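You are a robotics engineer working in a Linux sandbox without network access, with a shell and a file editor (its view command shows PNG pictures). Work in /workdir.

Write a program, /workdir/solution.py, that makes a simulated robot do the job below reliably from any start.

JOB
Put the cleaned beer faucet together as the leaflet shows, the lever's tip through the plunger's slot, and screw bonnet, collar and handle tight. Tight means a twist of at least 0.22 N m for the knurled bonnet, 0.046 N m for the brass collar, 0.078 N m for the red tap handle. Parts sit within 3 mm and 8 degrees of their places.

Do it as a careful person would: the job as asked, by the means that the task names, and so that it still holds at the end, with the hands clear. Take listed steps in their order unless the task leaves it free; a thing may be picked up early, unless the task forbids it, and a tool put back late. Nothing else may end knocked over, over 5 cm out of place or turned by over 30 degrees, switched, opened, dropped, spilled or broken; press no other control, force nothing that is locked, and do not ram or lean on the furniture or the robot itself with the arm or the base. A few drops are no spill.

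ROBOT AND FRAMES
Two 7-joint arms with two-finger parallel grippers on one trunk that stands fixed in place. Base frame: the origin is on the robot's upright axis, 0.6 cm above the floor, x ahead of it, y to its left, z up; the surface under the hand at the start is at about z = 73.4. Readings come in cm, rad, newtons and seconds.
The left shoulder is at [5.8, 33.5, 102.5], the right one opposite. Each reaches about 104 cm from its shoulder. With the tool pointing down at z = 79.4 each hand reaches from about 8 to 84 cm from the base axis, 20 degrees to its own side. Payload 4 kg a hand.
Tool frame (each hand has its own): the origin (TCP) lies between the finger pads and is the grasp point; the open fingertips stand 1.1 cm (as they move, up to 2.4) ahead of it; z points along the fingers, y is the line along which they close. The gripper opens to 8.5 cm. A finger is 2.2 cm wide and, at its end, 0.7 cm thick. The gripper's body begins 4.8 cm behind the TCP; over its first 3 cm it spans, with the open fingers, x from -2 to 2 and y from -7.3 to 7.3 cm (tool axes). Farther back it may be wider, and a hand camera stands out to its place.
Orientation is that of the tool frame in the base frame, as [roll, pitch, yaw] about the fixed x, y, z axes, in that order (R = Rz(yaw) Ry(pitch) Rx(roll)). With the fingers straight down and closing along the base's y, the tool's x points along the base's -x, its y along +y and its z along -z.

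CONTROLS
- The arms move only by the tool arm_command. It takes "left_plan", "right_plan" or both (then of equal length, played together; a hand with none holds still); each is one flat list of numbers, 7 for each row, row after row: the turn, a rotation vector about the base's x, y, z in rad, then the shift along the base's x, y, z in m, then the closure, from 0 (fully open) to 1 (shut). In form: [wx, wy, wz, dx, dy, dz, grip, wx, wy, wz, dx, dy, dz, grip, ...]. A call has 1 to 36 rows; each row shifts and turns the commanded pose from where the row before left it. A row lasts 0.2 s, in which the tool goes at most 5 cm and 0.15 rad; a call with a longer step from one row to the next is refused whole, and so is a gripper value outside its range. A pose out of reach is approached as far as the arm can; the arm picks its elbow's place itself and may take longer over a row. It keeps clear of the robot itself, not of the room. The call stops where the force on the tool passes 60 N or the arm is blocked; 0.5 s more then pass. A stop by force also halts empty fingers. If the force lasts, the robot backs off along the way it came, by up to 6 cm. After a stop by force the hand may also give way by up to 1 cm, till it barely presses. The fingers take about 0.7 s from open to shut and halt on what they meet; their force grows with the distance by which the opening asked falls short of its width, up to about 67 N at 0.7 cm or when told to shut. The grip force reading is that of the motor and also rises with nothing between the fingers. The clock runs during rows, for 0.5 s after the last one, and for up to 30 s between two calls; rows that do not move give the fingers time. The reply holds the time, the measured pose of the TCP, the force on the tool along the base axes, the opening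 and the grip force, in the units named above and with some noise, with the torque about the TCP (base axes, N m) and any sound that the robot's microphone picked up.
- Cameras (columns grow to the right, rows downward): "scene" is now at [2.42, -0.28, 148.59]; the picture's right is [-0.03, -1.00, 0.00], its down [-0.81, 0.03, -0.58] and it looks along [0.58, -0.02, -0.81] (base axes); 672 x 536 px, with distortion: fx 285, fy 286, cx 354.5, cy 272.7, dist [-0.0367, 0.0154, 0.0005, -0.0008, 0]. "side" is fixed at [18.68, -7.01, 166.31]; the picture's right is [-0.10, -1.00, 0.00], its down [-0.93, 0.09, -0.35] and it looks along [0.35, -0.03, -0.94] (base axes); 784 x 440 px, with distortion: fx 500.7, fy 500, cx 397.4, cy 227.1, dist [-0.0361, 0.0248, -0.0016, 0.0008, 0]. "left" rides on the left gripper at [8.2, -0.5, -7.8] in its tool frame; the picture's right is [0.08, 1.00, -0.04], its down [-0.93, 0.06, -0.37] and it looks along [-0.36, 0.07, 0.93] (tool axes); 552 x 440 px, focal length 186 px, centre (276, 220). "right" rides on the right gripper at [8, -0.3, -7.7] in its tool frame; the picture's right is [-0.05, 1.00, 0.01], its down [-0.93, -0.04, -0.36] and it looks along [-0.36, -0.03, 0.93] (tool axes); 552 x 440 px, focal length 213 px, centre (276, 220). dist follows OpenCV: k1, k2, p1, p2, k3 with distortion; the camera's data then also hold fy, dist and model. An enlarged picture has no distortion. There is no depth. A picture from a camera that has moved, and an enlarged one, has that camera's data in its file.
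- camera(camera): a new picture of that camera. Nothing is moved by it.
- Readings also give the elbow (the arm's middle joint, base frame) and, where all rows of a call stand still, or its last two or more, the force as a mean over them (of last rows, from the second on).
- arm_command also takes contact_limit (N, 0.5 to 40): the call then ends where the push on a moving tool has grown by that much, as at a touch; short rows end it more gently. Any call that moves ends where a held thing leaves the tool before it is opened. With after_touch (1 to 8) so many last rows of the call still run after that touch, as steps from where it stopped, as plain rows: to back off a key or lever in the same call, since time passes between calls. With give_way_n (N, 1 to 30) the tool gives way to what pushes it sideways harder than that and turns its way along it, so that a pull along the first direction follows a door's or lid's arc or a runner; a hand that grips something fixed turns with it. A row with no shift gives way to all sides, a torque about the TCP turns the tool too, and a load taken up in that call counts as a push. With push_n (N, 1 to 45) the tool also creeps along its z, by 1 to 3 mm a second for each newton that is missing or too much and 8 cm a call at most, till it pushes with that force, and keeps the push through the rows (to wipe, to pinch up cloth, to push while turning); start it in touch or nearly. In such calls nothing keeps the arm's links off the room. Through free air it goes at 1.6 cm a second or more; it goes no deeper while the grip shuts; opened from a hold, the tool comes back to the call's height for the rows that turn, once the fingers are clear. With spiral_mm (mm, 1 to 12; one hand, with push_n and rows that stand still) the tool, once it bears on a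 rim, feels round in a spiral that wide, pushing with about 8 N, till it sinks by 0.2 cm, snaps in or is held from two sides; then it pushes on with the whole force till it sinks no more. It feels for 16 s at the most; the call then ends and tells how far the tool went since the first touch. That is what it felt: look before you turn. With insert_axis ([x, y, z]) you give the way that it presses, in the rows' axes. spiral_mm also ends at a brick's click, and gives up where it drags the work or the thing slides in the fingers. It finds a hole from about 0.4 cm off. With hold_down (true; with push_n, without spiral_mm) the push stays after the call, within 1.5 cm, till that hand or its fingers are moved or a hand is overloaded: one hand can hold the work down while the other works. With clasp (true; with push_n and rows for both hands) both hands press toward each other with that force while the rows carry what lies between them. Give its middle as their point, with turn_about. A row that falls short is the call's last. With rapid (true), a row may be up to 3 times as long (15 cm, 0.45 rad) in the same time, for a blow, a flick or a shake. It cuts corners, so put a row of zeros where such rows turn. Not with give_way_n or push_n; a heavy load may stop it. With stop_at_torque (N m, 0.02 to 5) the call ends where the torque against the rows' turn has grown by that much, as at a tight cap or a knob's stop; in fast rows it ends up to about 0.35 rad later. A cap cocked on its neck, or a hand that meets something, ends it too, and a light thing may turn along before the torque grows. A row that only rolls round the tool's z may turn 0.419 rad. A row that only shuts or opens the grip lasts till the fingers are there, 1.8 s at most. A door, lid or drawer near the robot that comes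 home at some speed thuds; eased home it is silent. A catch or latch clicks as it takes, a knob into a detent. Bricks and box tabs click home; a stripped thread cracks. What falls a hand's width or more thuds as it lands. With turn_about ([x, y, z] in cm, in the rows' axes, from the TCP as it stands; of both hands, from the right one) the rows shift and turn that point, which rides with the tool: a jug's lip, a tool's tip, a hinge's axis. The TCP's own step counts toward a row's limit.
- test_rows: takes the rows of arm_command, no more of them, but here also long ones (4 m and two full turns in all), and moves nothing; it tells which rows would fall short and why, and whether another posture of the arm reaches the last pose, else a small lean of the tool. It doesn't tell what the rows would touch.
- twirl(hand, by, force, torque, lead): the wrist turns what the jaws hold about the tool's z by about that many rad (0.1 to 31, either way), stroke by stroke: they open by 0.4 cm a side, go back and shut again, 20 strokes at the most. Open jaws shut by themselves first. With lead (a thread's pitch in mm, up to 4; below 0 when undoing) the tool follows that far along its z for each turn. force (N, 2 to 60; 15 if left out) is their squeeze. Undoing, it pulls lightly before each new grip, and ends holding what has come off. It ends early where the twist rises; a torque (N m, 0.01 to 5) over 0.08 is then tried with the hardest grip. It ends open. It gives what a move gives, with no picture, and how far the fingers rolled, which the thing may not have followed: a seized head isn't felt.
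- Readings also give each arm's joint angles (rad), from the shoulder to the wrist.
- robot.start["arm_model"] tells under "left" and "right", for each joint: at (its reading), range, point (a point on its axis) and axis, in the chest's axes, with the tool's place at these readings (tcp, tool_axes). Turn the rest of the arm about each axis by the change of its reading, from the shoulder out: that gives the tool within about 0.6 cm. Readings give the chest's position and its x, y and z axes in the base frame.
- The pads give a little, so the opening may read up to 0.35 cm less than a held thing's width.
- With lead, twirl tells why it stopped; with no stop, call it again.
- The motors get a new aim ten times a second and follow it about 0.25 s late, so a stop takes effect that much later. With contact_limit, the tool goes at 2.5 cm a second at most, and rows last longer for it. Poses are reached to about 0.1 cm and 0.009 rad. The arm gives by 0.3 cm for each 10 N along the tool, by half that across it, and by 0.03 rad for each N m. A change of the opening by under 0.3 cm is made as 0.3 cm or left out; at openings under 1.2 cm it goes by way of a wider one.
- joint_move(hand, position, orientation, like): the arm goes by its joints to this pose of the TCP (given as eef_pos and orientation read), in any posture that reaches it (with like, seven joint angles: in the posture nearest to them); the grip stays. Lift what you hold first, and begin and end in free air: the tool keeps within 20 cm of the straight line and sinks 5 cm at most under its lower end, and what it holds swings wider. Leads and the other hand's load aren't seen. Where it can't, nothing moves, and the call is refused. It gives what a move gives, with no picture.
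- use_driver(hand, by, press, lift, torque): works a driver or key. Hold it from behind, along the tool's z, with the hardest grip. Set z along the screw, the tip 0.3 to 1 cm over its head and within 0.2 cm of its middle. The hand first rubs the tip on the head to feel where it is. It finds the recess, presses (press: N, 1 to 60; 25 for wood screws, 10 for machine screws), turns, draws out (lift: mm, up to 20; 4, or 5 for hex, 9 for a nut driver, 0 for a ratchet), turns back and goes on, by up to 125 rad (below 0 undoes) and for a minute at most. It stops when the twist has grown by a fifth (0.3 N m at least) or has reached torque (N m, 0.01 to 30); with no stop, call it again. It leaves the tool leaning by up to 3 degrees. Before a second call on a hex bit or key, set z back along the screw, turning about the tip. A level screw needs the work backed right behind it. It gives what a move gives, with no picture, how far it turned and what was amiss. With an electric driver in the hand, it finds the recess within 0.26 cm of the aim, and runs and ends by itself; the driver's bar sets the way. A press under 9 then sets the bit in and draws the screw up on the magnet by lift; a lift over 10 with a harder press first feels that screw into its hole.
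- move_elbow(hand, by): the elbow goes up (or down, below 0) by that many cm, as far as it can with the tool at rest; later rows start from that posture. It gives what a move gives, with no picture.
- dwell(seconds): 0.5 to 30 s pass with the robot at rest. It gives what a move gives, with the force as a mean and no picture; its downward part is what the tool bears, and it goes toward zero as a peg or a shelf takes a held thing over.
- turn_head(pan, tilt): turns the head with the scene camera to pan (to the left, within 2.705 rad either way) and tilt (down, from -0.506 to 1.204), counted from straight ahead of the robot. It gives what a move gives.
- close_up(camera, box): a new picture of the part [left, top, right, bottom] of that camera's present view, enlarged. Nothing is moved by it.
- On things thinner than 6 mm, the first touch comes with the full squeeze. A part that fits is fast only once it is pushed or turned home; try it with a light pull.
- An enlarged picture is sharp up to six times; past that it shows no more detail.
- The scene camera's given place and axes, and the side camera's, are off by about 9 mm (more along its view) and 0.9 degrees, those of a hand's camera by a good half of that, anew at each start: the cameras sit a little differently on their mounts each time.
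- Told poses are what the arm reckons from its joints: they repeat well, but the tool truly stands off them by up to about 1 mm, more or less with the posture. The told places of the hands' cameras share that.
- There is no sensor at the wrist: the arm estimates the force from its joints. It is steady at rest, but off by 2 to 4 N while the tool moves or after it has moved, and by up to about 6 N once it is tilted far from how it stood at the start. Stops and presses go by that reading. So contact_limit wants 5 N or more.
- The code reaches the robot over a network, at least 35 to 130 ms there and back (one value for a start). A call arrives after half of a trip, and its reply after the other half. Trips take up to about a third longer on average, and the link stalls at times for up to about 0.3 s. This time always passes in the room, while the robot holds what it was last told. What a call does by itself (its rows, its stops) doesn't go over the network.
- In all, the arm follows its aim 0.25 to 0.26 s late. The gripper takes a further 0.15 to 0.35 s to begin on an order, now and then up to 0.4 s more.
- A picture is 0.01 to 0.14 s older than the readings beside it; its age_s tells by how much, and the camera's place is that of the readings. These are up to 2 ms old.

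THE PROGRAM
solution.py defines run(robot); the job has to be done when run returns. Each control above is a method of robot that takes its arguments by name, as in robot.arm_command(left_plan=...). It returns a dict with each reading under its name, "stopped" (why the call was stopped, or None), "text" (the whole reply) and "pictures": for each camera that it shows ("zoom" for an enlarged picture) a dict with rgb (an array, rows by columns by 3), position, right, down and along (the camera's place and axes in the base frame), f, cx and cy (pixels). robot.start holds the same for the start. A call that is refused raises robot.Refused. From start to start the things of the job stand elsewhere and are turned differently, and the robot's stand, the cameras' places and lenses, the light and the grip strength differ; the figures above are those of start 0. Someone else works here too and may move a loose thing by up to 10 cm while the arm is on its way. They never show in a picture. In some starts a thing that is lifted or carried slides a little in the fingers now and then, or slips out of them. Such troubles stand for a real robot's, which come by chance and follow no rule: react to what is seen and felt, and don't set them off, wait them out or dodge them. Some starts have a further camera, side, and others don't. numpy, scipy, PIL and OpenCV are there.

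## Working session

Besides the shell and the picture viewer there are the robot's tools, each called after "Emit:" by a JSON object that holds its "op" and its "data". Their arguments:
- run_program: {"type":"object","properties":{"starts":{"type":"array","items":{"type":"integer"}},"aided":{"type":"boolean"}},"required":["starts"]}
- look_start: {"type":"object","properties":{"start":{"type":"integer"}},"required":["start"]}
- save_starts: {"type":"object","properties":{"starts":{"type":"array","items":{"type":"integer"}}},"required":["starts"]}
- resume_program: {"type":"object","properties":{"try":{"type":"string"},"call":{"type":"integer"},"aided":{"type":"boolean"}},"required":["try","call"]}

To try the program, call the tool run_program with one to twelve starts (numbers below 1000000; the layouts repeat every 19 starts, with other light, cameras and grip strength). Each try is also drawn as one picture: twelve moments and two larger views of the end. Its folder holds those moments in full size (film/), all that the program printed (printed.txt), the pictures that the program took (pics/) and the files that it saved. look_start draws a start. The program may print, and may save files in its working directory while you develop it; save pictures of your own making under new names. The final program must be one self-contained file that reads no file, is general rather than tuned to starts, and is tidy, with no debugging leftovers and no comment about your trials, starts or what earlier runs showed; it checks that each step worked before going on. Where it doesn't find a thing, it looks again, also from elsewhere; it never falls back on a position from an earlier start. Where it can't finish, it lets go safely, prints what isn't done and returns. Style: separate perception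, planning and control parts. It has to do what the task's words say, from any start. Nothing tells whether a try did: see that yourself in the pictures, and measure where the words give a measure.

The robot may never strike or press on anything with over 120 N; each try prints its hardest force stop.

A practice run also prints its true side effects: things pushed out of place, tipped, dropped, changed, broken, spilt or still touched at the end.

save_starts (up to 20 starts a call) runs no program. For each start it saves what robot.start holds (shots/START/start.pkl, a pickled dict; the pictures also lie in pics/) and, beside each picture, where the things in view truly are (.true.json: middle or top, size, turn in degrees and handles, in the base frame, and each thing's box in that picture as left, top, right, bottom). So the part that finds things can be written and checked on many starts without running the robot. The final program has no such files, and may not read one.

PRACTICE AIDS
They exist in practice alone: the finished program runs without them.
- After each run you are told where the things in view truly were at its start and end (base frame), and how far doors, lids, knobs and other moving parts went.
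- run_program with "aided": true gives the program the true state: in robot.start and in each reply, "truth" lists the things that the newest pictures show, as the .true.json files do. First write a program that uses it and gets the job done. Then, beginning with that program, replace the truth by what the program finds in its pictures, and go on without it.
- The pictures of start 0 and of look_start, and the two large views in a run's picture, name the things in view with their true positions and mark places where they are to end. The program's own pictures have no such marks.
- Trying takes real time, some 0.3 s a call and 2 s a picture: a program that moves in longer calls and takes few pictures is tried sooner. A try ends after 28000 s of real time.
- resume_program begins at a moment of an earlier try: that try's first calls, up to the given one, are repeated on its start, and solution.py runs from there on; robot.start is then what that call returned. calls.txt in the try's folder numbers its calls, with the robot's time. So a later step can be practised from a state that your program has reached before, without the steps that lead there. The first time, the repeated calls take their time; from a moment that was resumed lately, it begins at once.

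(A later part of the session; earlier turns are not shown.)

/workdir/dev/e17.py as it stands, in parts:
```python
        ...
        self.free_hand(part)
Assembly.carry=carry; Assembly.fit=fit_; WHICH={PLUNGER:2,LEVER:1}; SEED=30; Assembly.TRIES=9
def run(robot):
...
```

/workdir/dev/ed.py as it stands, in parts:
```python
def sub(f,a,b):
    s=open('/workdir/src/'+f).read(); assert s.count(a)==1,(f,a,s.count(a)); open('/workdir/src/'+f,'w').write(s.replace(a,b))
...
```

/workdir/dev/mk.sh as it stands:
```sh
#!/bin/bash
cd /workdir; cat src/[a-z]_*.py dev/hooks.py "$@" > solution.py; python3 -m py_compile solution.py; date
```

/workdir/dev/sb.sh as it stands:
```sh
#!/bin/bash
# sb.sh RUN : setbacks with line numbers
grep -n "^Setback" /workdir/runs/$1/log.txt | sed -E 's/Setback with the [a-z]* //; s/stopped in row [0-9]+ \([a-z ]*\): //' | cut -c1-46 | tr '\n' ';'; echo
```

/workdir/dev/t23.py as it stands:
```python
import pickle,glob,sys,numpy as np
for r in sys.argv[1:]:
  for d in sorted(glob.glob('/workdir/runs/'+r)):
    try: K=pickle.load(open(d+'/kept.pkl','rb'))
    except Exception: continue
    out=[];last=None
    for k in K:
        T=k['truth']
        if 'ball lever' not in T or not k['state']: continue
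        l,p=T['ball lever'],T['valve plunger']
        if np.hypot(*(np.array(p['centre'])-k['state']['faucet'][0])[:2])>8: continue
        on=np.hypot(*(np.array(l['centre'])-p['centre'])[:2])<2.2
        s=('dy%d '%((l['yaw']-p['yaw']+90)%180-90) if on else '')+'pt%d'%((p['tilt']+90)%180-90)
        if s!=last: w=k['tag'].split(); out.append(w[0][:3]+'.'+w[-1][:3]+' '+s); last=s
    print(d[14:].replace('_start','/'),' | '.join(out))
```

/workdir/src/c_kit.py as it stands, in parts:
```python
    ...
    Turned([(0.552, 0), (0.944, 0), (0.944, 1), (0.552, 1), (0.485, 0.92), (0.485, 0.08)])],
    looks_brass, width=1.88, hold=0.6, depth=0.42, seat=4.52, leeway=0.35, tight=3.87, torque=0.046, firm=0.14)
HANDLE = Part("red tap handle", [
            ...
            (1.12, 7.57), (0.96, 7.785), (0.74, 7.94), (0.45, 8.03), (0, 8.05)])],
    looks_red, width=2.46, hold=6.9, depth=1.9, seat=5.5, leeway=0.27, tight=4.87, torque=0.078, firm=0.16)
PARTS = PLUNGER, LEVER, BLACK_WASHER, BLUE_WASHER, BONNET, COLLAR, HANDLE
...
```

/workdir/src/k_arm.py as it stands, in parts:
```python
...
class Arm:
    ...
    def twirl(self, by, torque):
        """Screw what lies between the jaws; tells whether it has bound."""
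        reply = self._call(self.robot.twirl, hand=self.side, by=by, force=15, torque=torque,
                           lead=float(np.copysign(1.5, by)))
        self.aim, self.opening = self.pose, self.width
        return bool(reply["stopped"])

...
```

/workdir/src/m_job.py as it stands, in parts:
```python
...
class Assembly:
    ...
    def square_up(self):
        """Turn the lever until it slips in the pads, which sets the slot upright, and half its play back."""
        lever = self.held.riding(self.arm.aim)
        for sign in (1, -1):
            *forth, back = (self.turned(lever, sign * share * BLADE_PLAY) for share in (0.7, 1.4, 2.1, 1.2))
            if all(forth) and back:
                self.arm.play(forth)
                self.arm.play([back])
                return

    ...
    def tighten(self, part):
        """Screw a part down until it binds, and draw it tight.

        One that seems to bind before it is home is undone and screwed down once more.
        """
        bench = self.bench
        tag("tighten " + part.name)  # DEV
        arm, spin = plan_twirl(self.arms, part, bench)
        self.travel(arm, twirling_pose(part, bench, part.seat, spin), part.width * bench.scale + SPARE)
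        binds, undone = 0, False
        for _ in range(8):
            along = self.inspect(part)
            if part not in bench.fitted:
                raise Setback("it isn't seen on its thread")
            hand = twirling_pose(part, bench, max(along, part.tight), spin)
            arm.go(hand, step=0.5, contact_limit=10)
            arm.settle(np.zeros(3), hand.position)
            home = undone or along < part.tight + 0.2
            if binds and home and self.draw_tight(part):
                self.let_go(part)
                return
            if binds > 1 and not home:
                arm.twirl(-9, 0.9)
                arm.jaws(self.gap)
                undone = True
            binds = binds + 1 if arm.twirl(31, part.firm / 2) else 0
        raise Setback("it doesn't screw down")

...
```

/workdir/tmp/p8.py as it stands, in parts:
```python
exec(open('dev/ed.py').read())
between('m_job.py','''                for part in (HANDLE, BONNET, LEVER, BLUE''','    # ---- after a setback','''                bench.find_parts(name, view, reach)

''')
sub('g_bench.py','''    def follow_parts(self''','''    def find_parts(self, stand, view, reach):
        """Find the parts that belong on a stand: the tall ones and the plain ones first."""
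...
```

```bash
cd /workdir; for r in 047_start173 047_start171; do n=$(grep -n "## pick black" runs/$r/log.txt | head -1| cut -d: -f1); sed -n "$((n-18)),$((n-1))p" runs/$r/log.txt | grep -v "view\|held" | sed -E 's/ +/ /g; s/J\[[^]]*\]//' | cut -c1-150; echo; done
```

```text
 TRUE ball lever ([58.5, -3.9, 89.1], -97.0, 0, [85.9, 92.3])
 FIT ball lever [58.528 -3.965 85.908] x [-0.14 -0.99 0. ] z [-0.002 0.004 1. ] s1.003 sup0.00 ERR[ 0.02 -0.05 0.01]
 FIT faucet [58.655 -4.042 81.629] x [-0.13 -0.99 0. ] z [0.006 0.002 1. ] s1.003 sup0.66 
 [169.8] l n2 d[ 0.12 -0.13 -1.71] {'contact_limit': 12} p[58.61 -4.06 90.53] lean[-0.002 -0.003] yaw1.437 f[0.3 1.7 0.3] w0.88 g73.7 
 [173.9] l n22 d[ 0. 0. -4.03] {'contact_limit': 8} p[58.59 -4.04 87.39] lean[-0.002 -0.003] yaw1.437 f[-0.2 0. 2.3] w0.88 g73.2  stopped in row 18 (l
 at [ 0.028 -0.055 -0.05 ]
 at [ 0.028 -0.055 -0.05 ]
 at [ 0.028 -0.055 -0.05 ]
 [175.2] l n4 d[ 0. -0. 0.] p[58.6 -4.06 87.42] lean[-0.002 -0.002] yaw1.828 f[-0.5 0.6 -0.7] w0.88 g75.5 
 [176.5] l n3 d[-0. 0. -0.] p[58.6 -4.07 87.41] lean[-0.002 -0.004] yaw1.667 f[-0.3 1.2 0.2] w0.88 g75.4 
 [178.1] l n3 d[0. 0. 0.] p[58.63 -4.07 87.38] lean[-0.002 -0.004] yaw1.664 f[-1.5 0.9 0.4] w1.85 g0.1 
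 [179.4] l n4 d[ 0.02 -0.03 4.19] p[58.64 -4.15 91.58] lean[-0.002 -0.004] yaw1.664 f[ 0.9 0.4 -0.5] w1.85 g0.0 
 TRUE ball lever ([58.6, -4.0, 84.2], -97.0, 0, [81.1, 87.4])
 FIT faucet [58.65 -4.046 81.64 ] x [-0.14 -0.99 0. ] z [0. 0.003 1. ] s1.003 sup0.72 
 FIT ball lever [58.647 -4.048 81.126] x [ 0.09 -1. -0. ] z [-0.002 -0.003 1. ] s1.003 sup0.77 0.77 1.0 [1.12 1. 1. ] ERR[ 0.04 -0.06 0.12]
 FIT ball lever [58.647 -4.048 81.126] x [ 0.09 -1. -0. ] z [-0.002 -0.003 1. ] s1.003 sup0.77 0.77 1.0 [1.12 1. 1. ] ERR[ 0.04 -0.06 0.12]
 along ball lever -0.513015521867387

 FIT ball lever [ 57.041 -12.843 85.562] x [ 0.02 -1. 0. ] z [0.001 0.002 1. ] s1.001 sup0.00 ERR[ 0.04 -0.03 0.15]
 FIT faucet [ 57.079 -12.902 81.218] x [ 0.02 -1. -0. ] z [-0.008 -0.002 1. ] s1.001 sup0.65 
 [145.2] r n2 d[ 0.01 -0.05 -1.74] {'contact_limit': 12} p[ 57.02 -12.79 90.03] lean[-0.005 -0.002] yaw-1.559 f[ 0.1 -1. 2.9] w0.88 g24.2 
 [146.1] r n2 d[-0.04 -0.03 -0.05] p[ 57.04 -12.89 90.04] lean[-0.005 -0.004] yaw-1.559 f[-0.1 -0.6 3.3] w0.88 g23.5 
 [150.0] r n22 d[ 0. 0. -4.02] {'contact_limit': 8} p[ 57.05 -12.87 86.99] lean[-0.005 -0.002] yaw-1.559 f[-1.1 -0.5 4.5] w0.88 g23.8  stopped in row 
 at [-0.004 -0.019 0.035]
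 at [-0.004 -0.019 0.035]
 at [-0.004 -0.019 0.035]
 [151.4] r n4 d[-0.01 0. 0. ] p[ 57.02 -12.88 86.99] lean[ 0.003 -0.007] yaw-1.164 f[-1.3 -1.6 1.5] w0.88 g24.6 
 [152.6] r n3 d[ 0. 0. -0.] p[ 57.04 -12.85 86.97] lean[ 0.001 -0.005] yaw-1.327 f[ 1.5 -1.6 0.9] w0.88 g24.1 
 [154.2] r n3 d[0. 0. 0.] p[ 57.04 -12.84 86.97] lean[ 0.001 -0.005] yaw-1.336 f[ 0.6 -1.3 1.1] w1.93 g0.1 
 [155.6] r n4 d[-0.03 0.02 4.18] p[ 56.94 -12.81 91.2 ] lean[ 0.001 -0.005] yaw-1.336 f[0.7 0.4 0.2] w1.93 g0.1 
 TRUE ball lever ([57.0, -12.9, 83.8], -86.0, 0, [80.6, 87.0])
 FIT faucet [ 57.101 -12.913 81.233] x [ 0.02 -1. -0. ] z [-0.007 -0. 1. ] s1.001 sup0.71 
 FIT ball lever [ 57.08 -12.91 80.722] x [ 0.25 -0.97 0. ] z [-0.002 0. 1. ] s1.001 sup0.72 0.72 1.0 [0.87 0.84 0.82] ERR[ 0.07 -0.01 0.11]
 FIT ball lever [ 57.08 -12.91 80.722] x [ 0.25 -0.97 0. ] z [-0.002 0. 1. ] s1.001 sup0.72 0.72 1.0 [0.87 0.84 0.82] ERR[ 0.07 -0.01 0.11]
 along ball lever -0.5112519289105695
```

```bash
cd /workdir; python3 - <<'E'
exec(open('dev/ed.py').read())
G,D,C,M='g_bench.py','d_view.py','c_kit.py','m_job.py'
sub(C,'torque=0.046, firm=0.14','torque=0.046, firm=0.19')
sub(C,'torque=0.078, firm=0.16','torque=0.078, firm=0.24')
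sub(M,'arm.twirl(31, part.firm / 2)','arm.twirl(31, max(part.torque, 0.07))')
sub(M,'(0.7, 1.4, 2.1, 1.2)','(0.7, 1.4, 2.1, 1.42)')
sub(M,'''        """Turn the lever until it slips in the pads, which sets the slot upright, and half its play back."""
''','''        """Turn the lever until it slips in the pads, which sets the slot upright, and then some way back.

        The blade's play is thus shared: neither lever nor plunger can be turned by all of it.
        """
''')
E
dev/mk.sh dev/e14.py; cat > dev/sum.sh <<'E'
#!/bin/bash
cd /workdir
for r in runs/$1*; do echo "$(python3 dev/t23.py ${r#runs/} | awk '{print $1,$(NF-1),$NF}') $(grep TWIST $r/log.txt | awk '{k=substr($2,1,1); printf "%s%s ", (k==l?"":"| "), substr($(NF-4),1,4); l=k}') $(dev/sb.sh ${r#runs/})"; done
E
chmod +x dev/sum.sh
```

```text
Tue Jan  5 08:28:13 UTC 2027
```

Emit:
{"op": "run_program", "data": {"starts": [174,175,176,177,178,179,180,181,182], "aided": true}}

```text
start 174: the program ran to its end; ended at 783 s after 268 calls; force stops 0; side effects: none; picture: runs/048_start174/film.png
truly, at the start (base frame, cm): valve plunger middle [61.1, -45.6, 75.9], turned -107.0 degrees; ball lever middle [58.6, -14.3, 77.7], turned -136.0 degrees; black ball washer middle [54.7, -10.2, 75.5], turned -136.0 degrees; blue friction washer middle [58.7, -6.5, 75.4], turned -129.0 degrees; knurled bonnet middle [63.8, -2.8, 75.4], turned -160.0 degrees; brass collar middle [62.5, -8.4, 74.8], turned 60.0 degrees; red tap handle middle [66.6, -6.6, 78.4], turned 49.0 degrees; plunger rest middle [61.4, -44.7, 74.6], turned -107.0 degrees; scrap tray middle [57.6, -73.4, 74.9], turned -95.0 degrees; white spacer middle [35.3, -69.1, 75.1], turned -83.0 degrees; drying board middle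 [60.6, -8.4, 74.8], turned -136.0 degrees
truly, at the end (base frame, cm): valve plunger middle [58.7, -28.2, 81.3], turned -101.0 degrees; ball lever middle [59.0, -26.6, 84.1], turned -97.0 degrees; black ball washer middle [59.0, -26.6, 84.0], turned 179.0 degrees; blue friction washer middle [59.0, -26.7, 84.4], turned 158.0 degrees; knurled bonnet middle [59.0, -26.7, 83.8], turned -90.0 degrees; brass collar middle [59.0, -26.6, 85.8], turned -34.0 degrees; red tap handle middle [59.0, -26.6, 90.4], turned -90.0 degrees; white spacer middle [35.3, -69.1, 75.1], turned -83.0 degrees; white spacer middle [36.3, -81.5, 75.1], turned -143.0 degrees; scrap tray middle [57.6, -73.4, 74.9], turned -95.0 degrees; plunger rest middle [61.4, -44.7, 74.6], turned -107.0 degrees; rubber bumper middle [41.9, -87.5, 74.3], turned -102.0 degrees; black rod grip middle [51.7, -89.5, 77.0], turned -102.0 degrees
The knurled bonnet stands 0.96 N m.
The brass collar stands 0.64 N m.
The red tap handle stands 1.36 N m.
The faucet is together; bonnet, collar and handle are tight.

start 175: the program ran to its end; ended at 821 s after 281 calls; force stops 0; side effects: none; picture: runs/048_start175/film.png
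truly, at the start (base frame, cm): valve plunger middle [69.8, -23.8, 77.2], turned -65.0 degrees; ball lever middle [70.4, 10.3, 79.1], turned -99.0 degrees; black ball washer middle [64.4, 11.2, 76.8], turned 113.0 degrees; blue friction washer middle [65.4, 16.8, 76.7], turned 83.0 degrees; knurled bonnet middle [64.9, 23.1, 76.7], turned -153.0 degrees; brass collar middle [71.5, 14.3, 76.0], turned -95.0 degrees; red tap handle middle [71.9, 23.6, 79.8], turned 175.0 degrees; plunger rest middle [69.4, -22.9, 75.8], turned -65.0 degrees; white spacer middle [51.3, -44.9, 76.4], turned -83.0 degrees; drying board middle [68.4, 16.5, 76.1], turned -99.0 degrees; scrap tray middle [62.7, -46.2, 75.9], turned -67.0 degrees
truly, at the end (base frame, cm): valve plunger middle [61.9, -2.8, 82.9], turned -94.0 degrees; ball lever middle [62.0, -1.1, 85.8], turned -91.0 degrees; black ball washer middle [62.0, -1.0, 85.7], turned 40.0 degrees; blue friction washer middle [62.0, -1.1, 86.2], turned 73.0 degrees; knurled bonnet middle [62.0, -1.1, 85.6], turned -141.0 degrees; brass collar middle [62.0, -1.1, 87.6], turned -23.0 degrees; red tap handle middle [62.0, -1.1, 92.5], turned -144.0 degrees; rubber bumper middle [45.0, -63.0, 75.6], turned -95.0 degrees; white spacer middle [50.9, -55.2, 76.4], turned -85.0 degrees; rubber bumper middle [53.0, -63.6, 75.6], turned -95.0 degrees; white spacer middle [51.3, -44.9, 76.4], turned -83.0 degrees; black rod grip middle [63.0, -64.4, 78.2], turned -95.0 degrees; scrap tray middle [62.7, -46.2, 75.9], turned -67.0 degrees; red player middle [42.0, -89.1, 75.6], turned -95.0 degrees; red player middle [49.9, -89.7, 75.6], turned -95.0 degrees
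The knurled bonnet stands 0.64 N m.
The brass collar stands 0.34 N m.
The red tap handle stands 0.92 N m.
The faucet is together; bonnet, collar and handle are tight.

start 176: the program ran to its end; ended at 838 s after 276 calls; force stops 0; side effects: none; picture: runs/048_start176/film.png
truly, at the start (base frame, cm): valve plunger middle [61.4, -37.0, 76.2], turned -93.0 degrees; ball lever middle [73.4, 2.5, 77.9], turned -46.0 degrees; black ball washer middle [69.6, -1.3, 75.8], turned -25.0 degrees; blue friction washer middle [66.0, 2.5, 75.7], turned -36.0 degrees; knurled bonnet middle [63.7, 5.5, 75.7], turned -121.0 degrees; brass collar middle [69.9, 5.4, 75.1], turned -23.0 degrees; red tap handle middle [66.7, 8.9, 78.5], turned -97.0 degrees; plunger rest middle [61.4, -36.1, 74.9], turned -93.0 degrees; white spacer middle [42.1, -49.8, 75.7], turned -150.0 degrees; drying board middle [67.8, 4.4, 75.1], turned -46.0 degrees; scrap tray middle [56.8, -55.5, 75.1], turned -71.0 degrees; white spacer middle [44.6, -60.9, 75.7], turned -74.0 degrees
truly, at the end (base frame, cm): valve plunger middle [59.0, -9.4, 81.3], turned -95.0 degrees; ball lever middle [59.2, -7.8, 83.9], turned -91.0 degrees; black ball washer middle [59.2, -7.8, 83.9], turned -5.0 degrees; blue friction washer middle [59.2, -7.8, 84.2], turned -118.0 degrees; knurled bonnet middle [59.1, -7.9, 83.7], turned -38.0 degrees; brass collar middle [59.2, -7.8, 85.6], turned 124.0 degrees; red tap handle middle [59.2, -7.8, 89.9], turned 137.0 degrees; white spacer middle [44.6, -60.9, 75.7], turned -74.0 degrees; white spacer middle [42.1, -49.8, 75.7], turned -150.0 degrees; rubber bumper middle [45.5, -73.6, 74.7], turned -101.0 degrees; scrap tray middle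 [56.8, -55.5, 75.1], turned -71.0 degrees; rubber bumper middle [50.1, -75.4, 74.7], turned -131.0 degrees; black rod grip middle [65.3, -71.6, 77.8], turned -100.0 degrees; plunger rest middle [61.4, -36.1, 74.9], turned -94.0 degrees
The knurled bonnet stands 1.05 N m.
The brass collar stands 0.93 N m.
The red tap handle stands 0.70 N m.
The faucet is together; bonnet, collar and handle are tight.

start 177: the program ran to its end; ended at 853 s after 278 calls; force stops 0; side effects: none; picture: runs/048_start177/film.png
truly, at the start (base frame, cm): valve plunger middle [59.6, -27.4, 77.3], turned -59.0 degrees; ball lever middle [55.9, 2.8, 79.2], turned -71.0 degrees; black ball washer middle [48.5, 6.5, 76.9], turned -96.0 degrees; blue friction washer middle [50.4, 1.0, 76.8], turned 123.0 degrees; knurled bonnet middle [45.7, 10.0, 76.8], turned 155.0 degrees; brass collar middle [52.2, 8.5, 76.1], turned 99.0 degrees; red tap handle middle [51.8, 16.3, 79.9], turned 180.0 degrees; drying board middle [51.3, 7.3, 76.2], turned -71.0 degrees; plunger rest middle [59.1, -26.6, 76.0], turned -59.0 degrees
truly, at the end (base frame, cm): valve plunger middle [62.2, -10.3, 82.9], turned -87.0 degrees; ball lever middle [62.1, -8.6, 85.8], turned -83.0 degrees; black ball washer middle [62.1, -8.6, 85.8], turned -155.0 degrees; blue friction washer middle [62.0, -8.6, 86.2], turned 121.0 degrees; knurled bonnet middle [62.1, -8.7, 85.6], turned -130.0 degrees; brass collar middle [62.1, -8.6, 87.6], turned -53.0 degrees; red tap handle middle [62.1, -8.6, 92.4], turned -156.0 degrees; white spacer middle [50.1, -59.0, 76.5], turned -129.0 degrees; white spacer middle [57.0, -66.2, 76.5], turned -103.0 degrees; rubber bumper middle [53.6, -72.2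, 75.7], turned -87.0 degrees; rubber bumper middle [61.5, -71.8, 75.7], turned -87.0 degrees; scrap tray middle [69.5, -51.2, 76.1], turned -80.0 degrees; black rod grip middle [71.5, -71.2, 78.7], turned -87.0 degrees; plunger rest middle [59.1, -26.6, 76.0], turned -59.0 degrees
The knurled bonnet stands 0.83 N m.
The brass collar stands 0.40 N m.
The red tap handle stands 1.17 N m.
The faucet is together; bonnet, collar and handle are tight.

start 178: the program ran to its end; ended at 795 s after 277 calls; force stops 0; side effects: none; picture: runs/048_start178/film.png
truly, at the start (base frame, cm): valve plunger middle [50.1, -25.9, 77.2], turned -94.0 degrees; ball lever middle [61.7, 10.9, 78.9], turned -75.0 degrees; black ball washer middle [56.8, 9.5, 76.9], turned 108.0 degrees; blue friction washer middle [55.5, 14.6, 76.8], turned -74.0 degrees; knurled bonnet middle [53.3, 18.7, 76.8], turned 72.0 degrees; brass collar middle [61.1, 13.8, 76.2], turned -28.0 degrees; red tap handle middle [60.0, 22.5, 79.5], turned 4.0 degrees; plunger rest middle [50.2, -25.0, 76.0], turned -94.0 degrees; drying board middle [57.9, 15.2, 76.2], turned -75.0 degrees; white spacer middle [46.1, -44.3, 76.7], turned -64.0 degrees
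truly, at the end (base frame, cm): valve plunger middle [58.5, -2.7, 82.2], turned -95.0 degrees; ball lever middle [58.6, -1.2, 84.8], turned -89.0 degrees; black ball washer middle [58.6, -1.3, 84.7], turned 105.0 degrees; blue friction washer middle [58.6, -1.2, 85.1], turned -104.0 degrees; knurled bonnet middle [58.6, -1.3, 84.5], turned 78.0 degrees; brass collar middle [58.6, -1.2, 86.3], turned 89.0 degrees; red tap handle middle [58.6, -1.2, 90.6], turned 122.0 degrees; white spacer middle [37.7, -59.6, 76.7], turned -134.0 degrees; rubber bumper middle [44.1, -65.6, 75.9], turned -42.0 degrees; rubber bumper middle [51.4, -63.9, 75.9], turned -71.0 degrees; white spacer middle [46.1, -44.3, 76.7], turned -64.0 degrees; black rod grip middle [58.6, -62.3, 79.0], turned -134.0 degrees; scrap tray middle [54.1, -52.7, 76.4], turned -68.0 degrees; red player middle [37.8, -89.1, 76.0], turned -95.0 degrees; red player middle [45.8, -89.8, 76.0], turned -95.0 degrees; plunger rest middle [50.1, -25.0, 76.0], turned -94.0 degrees
The knurled bonnet stands 0.86 N m.
The brass collar stands 0.42 N m.
The red tap handle stands 0.53 N m.
The faucet is together; bonnet, collar and handle are tight.

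start 179: the program ran to its end; ended at 924 s after 316 calls; force stops 0; side effects: none; picture: runs/048_start179/film.png
truly, at the start (base frame, cm): valve plunger middle [77.9, -14.0, 76.3], turned -100.0 degrees; ball lever middle [61.5, 29.1, 78.2], turned -60.0 degrees; black ball washer middle [54.6, 27.4, 75.9], turned -101.0 degrees; blue friction washer middle [54.0, 33.3, 75.8], turned 127.0 degrees; knurled bonnet middle [52.9, 40.3, 75.8], turned -177.0 degrees; brass collar middle [60.2, 34.9, 75.1], turned 128.0 degrees; red tap handle middle [57.5, 38.3, 78.9], turned 166.0 degrees; drying board middle [56.8, 33.6, 75.2], turned -81.0 degrees
truly, at the end (base frame, cm): valve plunger middle [66.2, 9.8, 81.9], turned -84.0 degrees; ball lever middle [66.0, 11.4, 84.8], turned -80.0 degrees; black ball washer middle [65.9, 11.5, 84.7], turned -172.0 degrees; blue friction washer middle [66.0, 11.4, 85.1], turned 148.0 degrees; knurled bonnet middle [66.0, 11.4, 84.5], turned -113.0 degrees; brass collar middle [66.0, 11.4, 86.5], turned -173.0 degrees; red tap handle middle [66.0, 11.4, 91.3], turned -135.0 degrees; white spacer middle [56.0, -50.9, 75.5], turned -135.0 degrees; rubber bumper middle [60.5, -52.5, 74.7], turned -84.0 degrees; white spacer middle [57.9, -35.7, 75.5], turned -51.0 degrees; rubber bumper middle [68.5, -51.7, 74.7], turned -84.0 degrees; drying board middle [56.7, 33.6, 75.2], turned -82.0 degrees; red player middle [62.3, -78.7, 74.8], turned -84.0 degrees; red player middle [70.2, -77.9, 74.8], turned -84.0 degrees
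The knurled bonnet stands 0.73 N m.
The brass collar stands 0.56 N m.
The red tap handle stands 0.50 N m.
The faucet is together; bonnet, collar and handle are tight.

start 180: the program ran to its end; ended at 869 s after 289 calls; force stops 0; side effects: none; picture: runs/048_start180/film.png
truly, at the start (base frame, cm): valve plunger middle [53.3, -16.4, 77.0], turned -44.0 degrees; ball lever middle [57.3, 15.0, 78.9], turned -124.0 degrees; black ball washer middle [52.4, 18.2, 76.6], turned -123.0 degrees; blue friction washer middle [55.6, 23.2, 76.5], turned -128.0 degrees; knurled bonnet middle [57.7, 26.3, 76.5], turned 64.0 degrees; brass collar middle [58.5, 20.8, 75.8], turned 124.0 degrees; red tap handle middle [62.8, 22.6, 79.6], turned -134.0 degrees; plunger rest middle [52.6, -15.7, 75.7], turned -44.0 degrees; drying board middle [58.1, 21.5, 75.9], turned -124.0 degrees
truly, at the end (base frame, cm): valve plunger middle [61.9, -5.5, 82.6], turned -98.0 degrees; ball lever middle [62.1, -3.8, 85.6], turned -95.0 degrees; black ball washer middle [62.1, -3.9, 85.5], turned -163.0 degrees; blue friction washer middle [62.2, -3.8, 85.9], turned -105.0 degrees; knurled bonnet middle [62.1, -3.8, 85.3], turned -173.0 degrees; brass collar middle [62.1, -3.8, 87.4], turned -157.0 degrees; red tap handle middle [62.1, -3.8, 92.2], turned 65.0 degrees; white spacer middle [42.6, -57.7, 76.2], turned -98.0 degrees; rubber bumper middle [41.7, -64.6, 75.3], turned -98.0 degrees; white spacer middle [43.5, -45.6, 76.2], turned -84.0 degrees; rubber bumper middle [49.6, -65.7, 75.3], turned -98.0 degrees; black rod grip middle [59.5, -67.1, 78.1], turned -98.0 degrees; scrap tray middle [63.5, -56.9, 75.7], turned -140.0 degrees; red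 player middle [37.1, -90.5, 75.5], turned -98.0 degrees; red player middle [45.1, -91.6, 75.5], turned -98.0 degrees
The knurled bonnet stands 1.20 N m.
The brass collar stands 0.46 N m.
The red tap handle stands 1.06 N m.
The faucet is together; bonnet, collar and handle are tight.

start 181: the program ran to its end; ended at 822 s after 281 calls; force stops 0; side effects: none; picture: runs/048_start181/film.png
truly, at the start (base frame, cm): valve plunger middle [55.8, -19.6, 76.4], turned -103.0 degrees; ball lever middle [60.3, 22.6, 78.0], turned -79.0 degrees; black ball washer middle [54.1, 26.6, 76.0], turned -79.0 degrees; blue friction washer middle [55.2, 21.8, 75.9], turned -84.0 degrees; knurled bonnet middle [52.3, 31.9, 75.9], turned 152.0 degrees; brass collar middle [60.6, 25.5, 75.3], turned 105.0 degrees; red tap handle middle [59.6, 32.6, 78.6], turned 99.0 degrees; drying board middle [56.8, 27.2, 75.4], turned -79.0 degrees; plunger rest middle [56.0, -18.7, 75.2], turned -103.0 degrees
truly, at the end (base frame, cm): valve plunger middle [61.0, -2.8, 81.3], turned -92.0 degrees; ball lever middle [61.1, -1.3, 83.9], turned -86.0 degrees; black ball washer middle [61.0, -1.4, 83.8], turned -29.0 degrees; blue friction washer middle [61.1, -1.4, 84.2], turned -109.0 degrees; knurled bonnet middle [61.1, -1.4, 83.7], turned -13.0 degrees; brass collar middle [61.1, -1.3, 85.5], turned -81.0 degrees; red tap handle middle [61.1, -1.3, 89.7], turned -134.0 degrees; white spacer middle [47.5, -57.0, 75.8], turned -92.0 degrees; rubber bumper middle [47.3, -64.0, 74.9], turned -92.0 degrees; white spacer middle [45.2, -45.4, 75.8], turned -125.0 degrees; rubber bumper middle [55.3, -64.2, 74.9], turned -92.0 degrees; scrap tray middle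 [61.8, -54.1, 75.4], turned -129.0 degrees; black rod grip middle [65.3, -64.5, 78.1], turned -92.0 degrees; red player middle [45.6, -90.3, 75.1], turned -92.0 degrees; red player middle [53.6, -90.5, 75.1], turned -92.0 degrees; drying board middle [56.8, 27.2, 75.4], turned -79.0 degrees
The knurled bonnet stands 1.03 N m.
The brass collar stands 0.41 N m.
The red tap handle stands 0.87 N m.
The faucet is together; bonnet, collar and handle are tight.

start 182: the program ran to its end; ended at 1147 s after 353 calls; force stops 0; side effects: none; picture: runs/048_start182/film.png
truly, at the start (base frame, cm): valve plunger middle [55.9, -30.3, 76.9], turned -109.0 degrees; ball lever middle [74.7, 6.2, 78.8], turned -73.0 degrees; black ball washer middle [68.8, 4.4, 76.5], turned 106.0 degrees; blue friction washer middle [67.2, 10.2, 76.4], turned -68.0 degrees; knurled bonnet middle [66.0, 14.3, 76.4], turned 160.0 degrees; brass collar middle [71.7, 12.5, 75.7], turned -123.0 degrees; red tap handle middle [70.9, 19.3, 79.5], turned -166.0 degrees; plunger rest middle [56.2, -29.3, 75.5], turned -109.0 degrees; drying board middle [70.1, 11.0, 75.8], turned -73.0 degrees
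truly, at the end (base frame, cm): valve plunger middle [64.5, -14.3, 82.6], turned -104.0 degrees; ball lever middle [64.9, -12.6, 85.6], turned -101.0 degrees; black ball washer middle [64.9, -12.6, 85.6], turned 149.0 degrees; blue friction washer middle [64.8, -12.6, 86.0], turned -88.0 degrees; knurled bonnet middle [64.9, -12.7, 85.4], turned -127.0 degrees; brass collar middle [64.9, -12.6, 87.4], turned 117.0 degrees; red tap handle middle [64.9, -12.6, 92.4], turned 62.0 degrees; white spacer middle [36.0, -60.5, 76.2], turned -105.0 degrees; white spacer middle [42.1, -62.7, 76.2], turned -141.0 degrees; rubber bumper middle [37.2, -70.5, 75.2], turned -105.0 degrees; rubber bumper middle [45.0, -72.6, 75.2], turned -105.0 degrees; black rod grip middle [54.7, -75.1, 78.3], turned -105.0 degrees; scrap tray middle [61.9, -59.6, 75.7], turned -160.0 degrees; plunger rest middle [56.2, -29.3, 75.5], turned -109.0 degrees
Setback with the valve plunger: stopped in row 3 (right hand): the held thing left the tool; the commanded pose is now the measured one.
The knurled bonnet stands 1.22 N m.
The brass collar stands 0.35 N m.
The red tap handle stands 0.77 N m.
The faucet is together; bonnet, collar and handle are tight.
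```

```bash
cd /workdir; dev/sum.sh 048
```

```text
048/174 dy4 pt0 | 0.33 0.33 0.40 0.60 0.96 | 0.01 0.14 0.64 | 0.03 0.24 1.36  
048/175 dy3 pt2 | 0.28 0.39 0.61 0.61 0.61 0.64 0.64 | 0.05 0.05 0.34 | 0.09 0.09 0.09 0.92  
048/176 dy4 pt1 | 0.29 0.39 0.50 0.50 0.72 1.05 | 0.04 0.04 0.93 | 0.08 0.08 0.70  
048/177 dy4 pt4 | 0.12 0.45 0.45 0.45 0.63 0.83 0.83 | 0.03 0.03 0.40 | 0.08 0.08 0.08 1.17  
048/178 dy6 pt3 | 0.41 0.41 0.56 0.56 0.83 0.83 0.86 | 0.02 0.02 0.42 | 0.08 0.08 0.53  
048/179 dy4 pt1 | 0.24 0.45 0.53 0.73 0.73 0.73 0.73 | 0.04 0.04 0.56 | 0.08 0.50  
048/180 dy3 pt0 | 0.43 0.43 0.56 0.63 0.63 1.20 | 0.09 0.10 0.46 | 0.19 0.19 0.19 1.06  
048/181 dy6 pt4 | 0.06 0.17 0.17 0.48 0.86 1.03 | 0.04 0.41 | 0.09 0.11 0.11 0.13 0.87  
048/182 dy3 pt1 | 0.15 0.43 0.52 0.61 1.22 | 0.35 | 0.08 0.18 0.18 0.77  82:plunger: the held thing left the tool; the ;
```

```bash
cd /workdir; sed -i 's/WHICH={PLUNGER:2,LEVER:1}; SEED=30; Assembly.TRIES=9/WHICH={LEVER:1}; SEED=32; Assembly.TRIES=10/' dev/e17.py; dev/mk.sh dev/e17.py
```

```text
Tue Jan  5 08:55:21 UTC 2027
```

Emit:
{"op": "run_program", "data": {"starts": [130,137,183,184,185,186,187,188], "aided": true}}

```text
start 130: the program ran to its end; ended at 318 s after 134 calls; force stops 0; side effects: none; picture: runs/049_start130/film.png
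truly, at the start (base frame, cm): valve plunger middle [63.1, -37.9, 76.9], turned -98.0 degrees; ball lever middle [73.1, -3.3, 78.4], turned 7.0 degrees; black ball washer middle [67.9, -3.4, 76.5], turned -69.0 degrees; blue friction washer middle [66.3, 1.6, 76.4], turned -52.0 degrees; knurled bonnet middle [63.3, 6.9, 76.4], turned 166.0 degrees; brass collar middle [70.1, 3.8, 75.8], turned -73.0 degrees; red tap handle middle [70.3, 9.8, 79.3], turned -43.0 degrees; plunger rest middle [63.2, -37.0, 75.6], turned -98.0 degrees; faucet leaflet middle [81.3, -36.0, 86.8], turned -101.0 degrees; white spacer middle [33.6, -62.2, 76.4], turned -145.0 degrees
truly, at the end (base frame, cm): valve plunger middle [59.4, -23.3, 82.1], turned -104.0 degrees; ball lever middle [59.7, -21.8, 84.8], turned 82.0 degrees; black ball washer middle [67.9, -3.4, 76.5], turned -69.0 degrees; blue friction washer middle [66.3, 1.6, 76.4], turned -52.0 degrees; knurled bonnet middle [63.3, 6.9, 76.4], turned 166.0 degrees; brass collar middle [70.1, 3.8, 75.8], turned -73.0 degrees; red tap handle middle [70.3, 9.8, 79.3], turned -43.0 degrees; white spacer middle [33.6, -62.2, 76.4], turned -145.0 degrees; scrap tray middle [49.7, -68.2, 75.9], turned -163.0 degrees; white spacer middle [34.8, -73.3, 76.4], turned -104.0 degrees; rubber bumper middle [33.1, -80.1, 75.3], turned -104.0 degrees; rubber bumper middle [40.9, -82.0, 75.3], turned -104.0 degrees; black rod grip middle [50.6, -84.4, 78.5], turned -104.0 degrees; plunger rest middle [63.2, -37.0, 75.6], turned -97.0 degrees
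plunger:
lever: /T /it has to be taken anew from above

start 137: the program ran to its end; ended at 830 s after 227 calls; force stops 0; side effects: none; picture: runs/049_start137/film.png
truly, at the start (base frame, cm): valve plunger middle [69.9, -23.8, 77.2], turned -65.0 degrees; ball lever middle [70.4, 10.3, 79.1], turned -99.0 degrees; black ball washer middle [64.4, 11.3, 76.8], turned 113.0 degrees; blue friction washer middle [65.4, 16.9, 76.7], turned 84.0 degrees; knurled bonnet middle [64.9, 23.1, 76.7], turned -153.0 degrees; brass collar middle [71.5, 14.3, 76.0], turned -95.0 degrees; red tap handle middle [71.9, 23.6, 79.8], turned 175.0 degrees; plunger rest middle [69.4, -22.9, 75.8], turned -65.0 degrees; white spacer middle [51.3, -44.8, 76.4], turned -83.0 degrees
truly, at the end (base frame, cm): valve plunger middle [61.8, -2.7, 82.9], turned -94.0 degrees; ball lever middle [62.0, -1.1, 85.8], turned -89.0 degrees; black ball washer middle [64.4, 11.3, 76.8], turned 113.0 degrees; blue friction washer middle [65.4, 16.9, 76.7], turned 84.0 degrees; knurled bonnet middle [64.9, 23.1, 76.7], turned -153.0 degrees; brass collar middle [71.5, 14.3, 76.0], turned -95.0 degrees; red tap handle middle [71.9, 23.6, 79.8], turned 175.0 degrees; rubber bumper middle [45.1, -62.9, 75.6], turned -95.0 degrees; white spacer middle [50.9, -55.1, 76.4], turned -85.0 degrees; rubber bumper middle [53.0, -63.6, 75.6], turned -95.0 degrees; white spacer middle [51.3, -44.8, 76.4], turned -83.0 degrees; black rod grip middle [63.0, -64.4, 78.2], turned -95.0 degrees; scrap tray middle [62.7, -46.2, 75.9], turned -67.0 degrees; red player middle [42.0, -89.1, 75.6], turned -95.0 degrees; red player middle [50.0, -89.7, 75.6], turned -95.0 degrees
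plunger:
lever: /T /it can't be put on as it is held. /LOST

start 183: the program ran to its end; ended at 1914 s after 466 calls; force stops 0; side effects: none; picture: runs/049_start183/film.png
truly, at the start (base frame, cm): valve plunger middle [57.9, -26.4, 76.1], turned -80.0 degrees; ball lever middle [64.3, 6.8, 77.7], turned -111.0 degrees; black ball washer middle [59.3, 8.9, 75.7], turned 72.0 degrees; blue friction washer middle [61.1, 13.7, 75.6], turned -100.0 degrees; knurled bonnet middle [62.2, 19.6, 75.6], turned -162.0 degrees; brass collar middle [67.4, 11.8, 75.0], turned 108.0 degrees; red tap handle middle [66.1, 15.1, 78.4], turned 143.0 degrees; plunger rest middle [57.7, -25.5, 74.9], turned -80.0 degrees; drying board middle [63.7, 12.7, 75.0], turned -111.0 degrees; white spacer middle [44.0, -47.1, 75.5], turned -85.0 degrees; scrap tray middle [64.7, -48.8, 75.1], turned -45.0 degrees; faucet leaflet middle [91.2, -10.0, 87.2], turned -115.0 degrees
truly, at the end (base frame, cm): valve plunger middle [65.4, -7.4, 81.1], turned -99.0 degrees; ball lever middle [65.6, -5.9, 83.7], turned 86.0 degrees; black ball washer middle [59.3, 8.9, 75.7], turned 72.0 degrees; blue friction washer middle [61.1, 13.7, 75.6], turned -100.0 degrees; knurled bonnet middle [62.2, 19.6, 75.6], turned -162.0 degrees; brass collar middle [67.4, 11.8, 75.0], turned 107.0 degrees; red tap handle middle [66.1, 15.1, 78.4], turned 143.0 degrees; white spacer middle [50.9, -58.3, 75.5], turned -120.0 degrees; rubber bumper middle [43.8, -66.2, 74.7], turned -99.0 degrees; white spacer middle [44.0, -47.1, 75.5], turned -85.0 degrees; rubber bumper middle [51.7, -67.5, 74.7], turned -99.0 degrees; black rod grip middle [61.6, -69.0, 77.4], turned -99.0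 degrees; scrap tray middle [64.7, -48.8, 75.1], turned -45.0 degrees; red player middle [38.7, -92.0, 74.8], turned -99.0 degrees; red player middle [46.6, -93.3, 74.8], turned -99.0 degrees
plunger:
lever: /T /there is no way to take the ball l /moved /it can't be put on as it is held. /it has to be taken anew from above /LOST /LOST /moved /it has to be taken anew from above

start 184: the program ran to its end; ended at 325 s after 133 calls; force stops 0; side effects: none; picture: runs/049_start184/film.png
truly, at the start (base frame, cm): valve plunger middle [59.0, -24.1, 76.1], turned -54.0 degrees; ball lever middle [42.1, 13.1, 77.9], turned -122.0 degrees; black ball washer middle [37.1, 16.3, 75.7], turned -124.0 degrees; blue friction washer middle [40.0, 21.1, 75.6], turned 84.0 degrees; knurled bonnet middle [44.1, 24.6, 75.6], turned -36.0 degrees; brass collar middle [43.1, 15.9, 74.9], turned 163.0 degrees; red tap handle middle [48.1, 22.9, 78.6], turned 113.0 degrees; drying board middle [42.6, 19.5, 75.0], turned -122.0 degrees; plunger rest middle [58.4, -23.3, 74.8], turned -54.0 degrees
truly, at the end (base frame, cm): valve plunger middle [56.7, -5.9, 81.6], turned -81.0 degrees; ball lever middle [56.5, -4.3, 84.5], turned -76.0 degrees; black ball washer middle [37.1, 16.3, 75.7], turned -124.0 degrees; blue friction washer middle [40.0, 21.1, 75.6], turned 84.0 degrees; knurled bonnet middle [44.1, 24.6, 75.6], turned -36.0 degrees; brass collar middle [43.1, 15.9, 74.9], turned 163.0 degrees; red tap handle middle [48.1, 22.9, 78.6], turned 113.0 degrees; white spacer middle [48.5, -55.1, 75.5], turned -46.0 degrees; white spacer middle [47.8, -63.7, 75.5], turned -125.0 degrees; rubber bumper middle [53.8, -68.4, 74.4], turned -82.0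 degrees; rubber bumper middle [61.7, -67.2, 74.4], turned -82.0 degrees; scrap tray middle [63.2, -51.6, 74.9], turned -72.0 degrees; black rod grip middle [71.6, -65.7, 77.1], turned -82.0 degrees
plunger:
lever: /T

start 185: the program ran to its end; ended at 330 s after 138 calls; force stops 0; side effects: none; picture: runs/049_start185/film.png
truly, at the start (base frame, cm): valve plunger middle [53.5, -37.9, 76.2], turned -108.0 degrees; ball lever middle [48.1, -3.2, 77.9], turned -129.0 degrees; black ball washer middle [44.6, -0.8, 75.8], turned -130.0 degrees; blue friction washer middle [48.6, 3.4, 75.7], turned 50.0 degrees; knurled bonnet middle [51.5, 6.3, 75.7], turned 76.0 degrees; brass collar middle [54.4, 1.3, 75.1], turned -40.0 degrees; red tap handle middle [57.6, 5.2, 78.7], turned 110.0 degrees; drying board middle [50.6, 1.4, 75.1], turned -133.0 degrees; plunger rest middle [53.8, -36.9, 74.9], turned -108.0 degrees
truly, at the end (base frame, cm): valve plunger middle [56.8, -24.9, 81.7], turned -104.0 degrees; ball lever middle [57.1, -23.3, 84.6], turned 77.0 degrees; black ball washer middle [45.3, -0.9, 75.8], turned -130.0 degrees; blue friction washer middle [49.3, 3.3, 75.7], turned 51.0 degrees; knurled bonnet middle [52.4, 6.3, 75.7], turned 77.0 degrees; brass collar middle [55.4, 1.4, 75.1], turned -39.0 degrees; red tap handle middle [58.6, 5.3, 78.7], turned 111.0 degrees; white spacer middle [36.8, -68.6, 75.7], turned -151.0 degrees; scrap tray middle [45.0, -70.9, 75.1], turned -119.0 degrees; white spacer middle [27.2, -75.2, 75.7], turned -128.0 degrees; rubber bumper middle [30.3, -81.5, 74.6], turned -104.0 degrees; rubber bumper middle [38.1, -83.5, 74.6], turned -104.0 degrees; plunger rest middle [53.8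, -36.9, 74.9], turned -108.0 degrees; black rod grip middle [47.8, -85.9, 77.3], turned -104.0 degrees
plunger:
lever: /T /it has to be taken anew from above

start 186: the program ran to its end; ended at 417 s after 177 calls; force stops 0; side effects: none; picture: runs/049_start186/film.png
truly, at the start (base frame, cm): valve plunger middle [56.1, -39.7, 77.1], turned -98.0 degrees; ball lever middle [57.2, -1.1, 78.9], turned -89.0 degrees; black ball washer middle [51.6, -1.2, 76.7], turned -95.0 degrees; blue friction washer middle [51.6, 4.1, 76.6], turned -93.0 degrees; knurled bonnet middle [52.4, 9.6, 76.6], turned 31.0 degrees; brass collar middle [57.3, 3.0, 76.0], turned -42.0 degrees; red tap handle middle [58.2, 9.8, 79.5], turned 72.0 degrees; drying board middle [54.3, 4.3, 76.0], turned -89.0 degrees; plunger rest middle [56.2, -38.8, 75.8], turned -98.0 degrees
truly, at the end (base frame, cm): valve plunger middle [65.6, -16.0, 82.4], turned -92.0 degrees; ball lever middle [65.6, -14.5, 85.1], turned -89.0 degrees; black ball washer middle [51.6, -1.2, 76.7], turned -95.0 degrees; blue friction washer middle [51.5, 4.1, 76.6], turned -93.0 degrees; knurled bonnet middle [52.4, 9.6, 76.6], turned 31.0 degrees; brass collar middle [57.3, 3.0, 76.0], turned -42.0 degrees; red tap handle middle [58.2, 9.9, 79.5], turned 72.0 degrees; white spacer middle [51.9, -57.0, 76.4], turned -125.0 degrees; white spacer middle [46.4, -72.8, 76.4], turned -68.0 degrees; rubber bumper middle [51.3, -77.0, 75.6], turned -92.0 degrees; plunger rest middle [56.2, -38.8, 75.8], turned -99.0 degrees; rubber bumper middle [59.3, -77.3, 75.6], turned -92.0 degrees; black rod grip middle [69.2, -77.7, 78.4], turned -92.0 degrees; scrap tray middle [73.7, -66.2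, 76.0], turned -142.0 degrees
plunger:
lever: /T /it has to be taken anew from above /it has to be taken anew from above

start 187: the program ran to its end; ended at 882 s after 271 calls; force stops 0; side effects: none; picture: runs/049_start187/film.png
truly, at the start (base frame, cm): valve plunger middle [63.1, -37.9, 76.9], turned -98.0 degrees; ball lever middle [73.1, -3.3, 78.4], turned 7.0 degrees; black ball washer middle [67.9, -3.4, 76.5], turned -69.0 degrees; blue friction washer middle [66.3, 1.6, 76.4], turned -51.0 degrees; knurled bonnet middle [63.3, 6.9, 76.4], turned 166.0 degrees; brass collar middle [70.1, 3.8, 75.8], turned -73.0 degrees; red tap handle middle [70.3, 9.8, 79.3], turned -43.0 degrees; plunger rest middle [63.2, -37.0, 75.6], turned -98.0 degrees; drying board middle [68.8, 2.5, 75.8], turned -71.0 degrees; faucet leaflet middle [81.3, -36.0, 86.8], turned -101.0 degrees
truly, at the end (base frame, cm): valve plunger middle [59.4, -23.3, 82.1], turned -104.0 degrees; ball lever middle [59.7, -21.8, 84.8], turned 82.0 degrees; black ball washer middle [67.8, -3.4, 76.5], turned -69.0 degrees; blue friction washer middle [66.3, 1.6, 76.4], turned -52.0 degrees; knurled bonnet middle [63.3, 6.9, 76.4], turned 166.0 degrees; brass collar middle [70.1, 3.8, 75.8], turned -73.0 degrees; red tap handle middle [70.3, 9.8, 79.3], turned -43.0 degrees; white spacer middle [33.6, -62.2, 76.4], turned -145.0 degrees; scrap tray middle [49.7, -68.2, 75.9], turned -163.0 degrees; white spacer middle [34.8, -73.3, 76.4], turned -104.0 degrees; rubber bumper middle [33.1, -80.1, 75.3], turned -104.0 degrees; rubber bumper middle [40.9, -82.0, 75.3], turned -104.0 degrees; black rod grip middle [50.6, -84.4, 78.5], turned -104.0 degrees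; plunger rest middle [63.2, -37.0, 75.6], turned -97.0 degrees
plunger:
lever: /T /moved /moved /it can't be put on as it is held. /it has to be taken anew from above

start 188: the program ran to its end; ended at 467 s after 200 calls; force stops 0; side effects: none; picture: runs/049_start188/film.png
truly, at the start (base frame, cm): valve plunger middle [61.0, -25.2, 76.6], turned -75.0 degrees; ball lever middle [54.6, 16.6, 78.4], turned -58.0 degrees; black ball washer middle [49.9, 13.7, 76.2], turned -44.0 degrees; blue friction washer middle [46.8, 18.2, 76.1], turned -44.0 degrees; knurled bonnet middle [43.3, 21.7, 76.1], turned 73.0 degrees; brass collar middle [50.8, 20.8, 75.4], turned -24.0 degrees; red tap handle middle [48.7, 26.0, 79.0], turned 159.0 degrees; drying board middle [49.3, 19.8, 75.5], turned -58.0 degrees; plunger rest middle [60.8, -24.3, 75.3], turned -75.0 degrees; faucet leaflet middle [81.1, -17.6, 88.2], turned -93.0 degrees
truly, at the end (base frame, cm): valve plunger middle [55.4, -7.6, 81.9], turned -83.0 degrees; ball lever middle [55.2, -6.1, 84.7], turned -83.0 degrees; black ball washer middle [49.9, 13.7, 76.2], turned -44.0 degrees; blue friction washer middle [46.8, 18.2, 76.1], turned -44.0 degrees; knurled bonnet middle [43.3, 21.7, 76.1], turned 73.0 degrees; brass collar middle [50.8, 20.8, 75.4], turned -24.0 degrees; red tap handle middle [48.7, 26.0, 79.0], turned 159.0 degrees; white spacer middle [50.7, -59.9, 75.9], turned -68.0 degrees; white spacer middle [49.7, -63.1, 75.9], turned -83.0 degrees; rubber bumper middle [50.6, -70.0, 75.0], turned -83.0 degrees; rubber bumper middle [58.5, -69.1, 75.0], turned -83.0 degrees; black rod grip middle [68.4, -67.9, 77.6], turned -83.0 degrees; scrap tray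 middle [69.3, -55.3, 75.5], turned -46.0 degrees
plunger:
lever: /T /it has to be taken anew from above /it has to be taken anew from above
```

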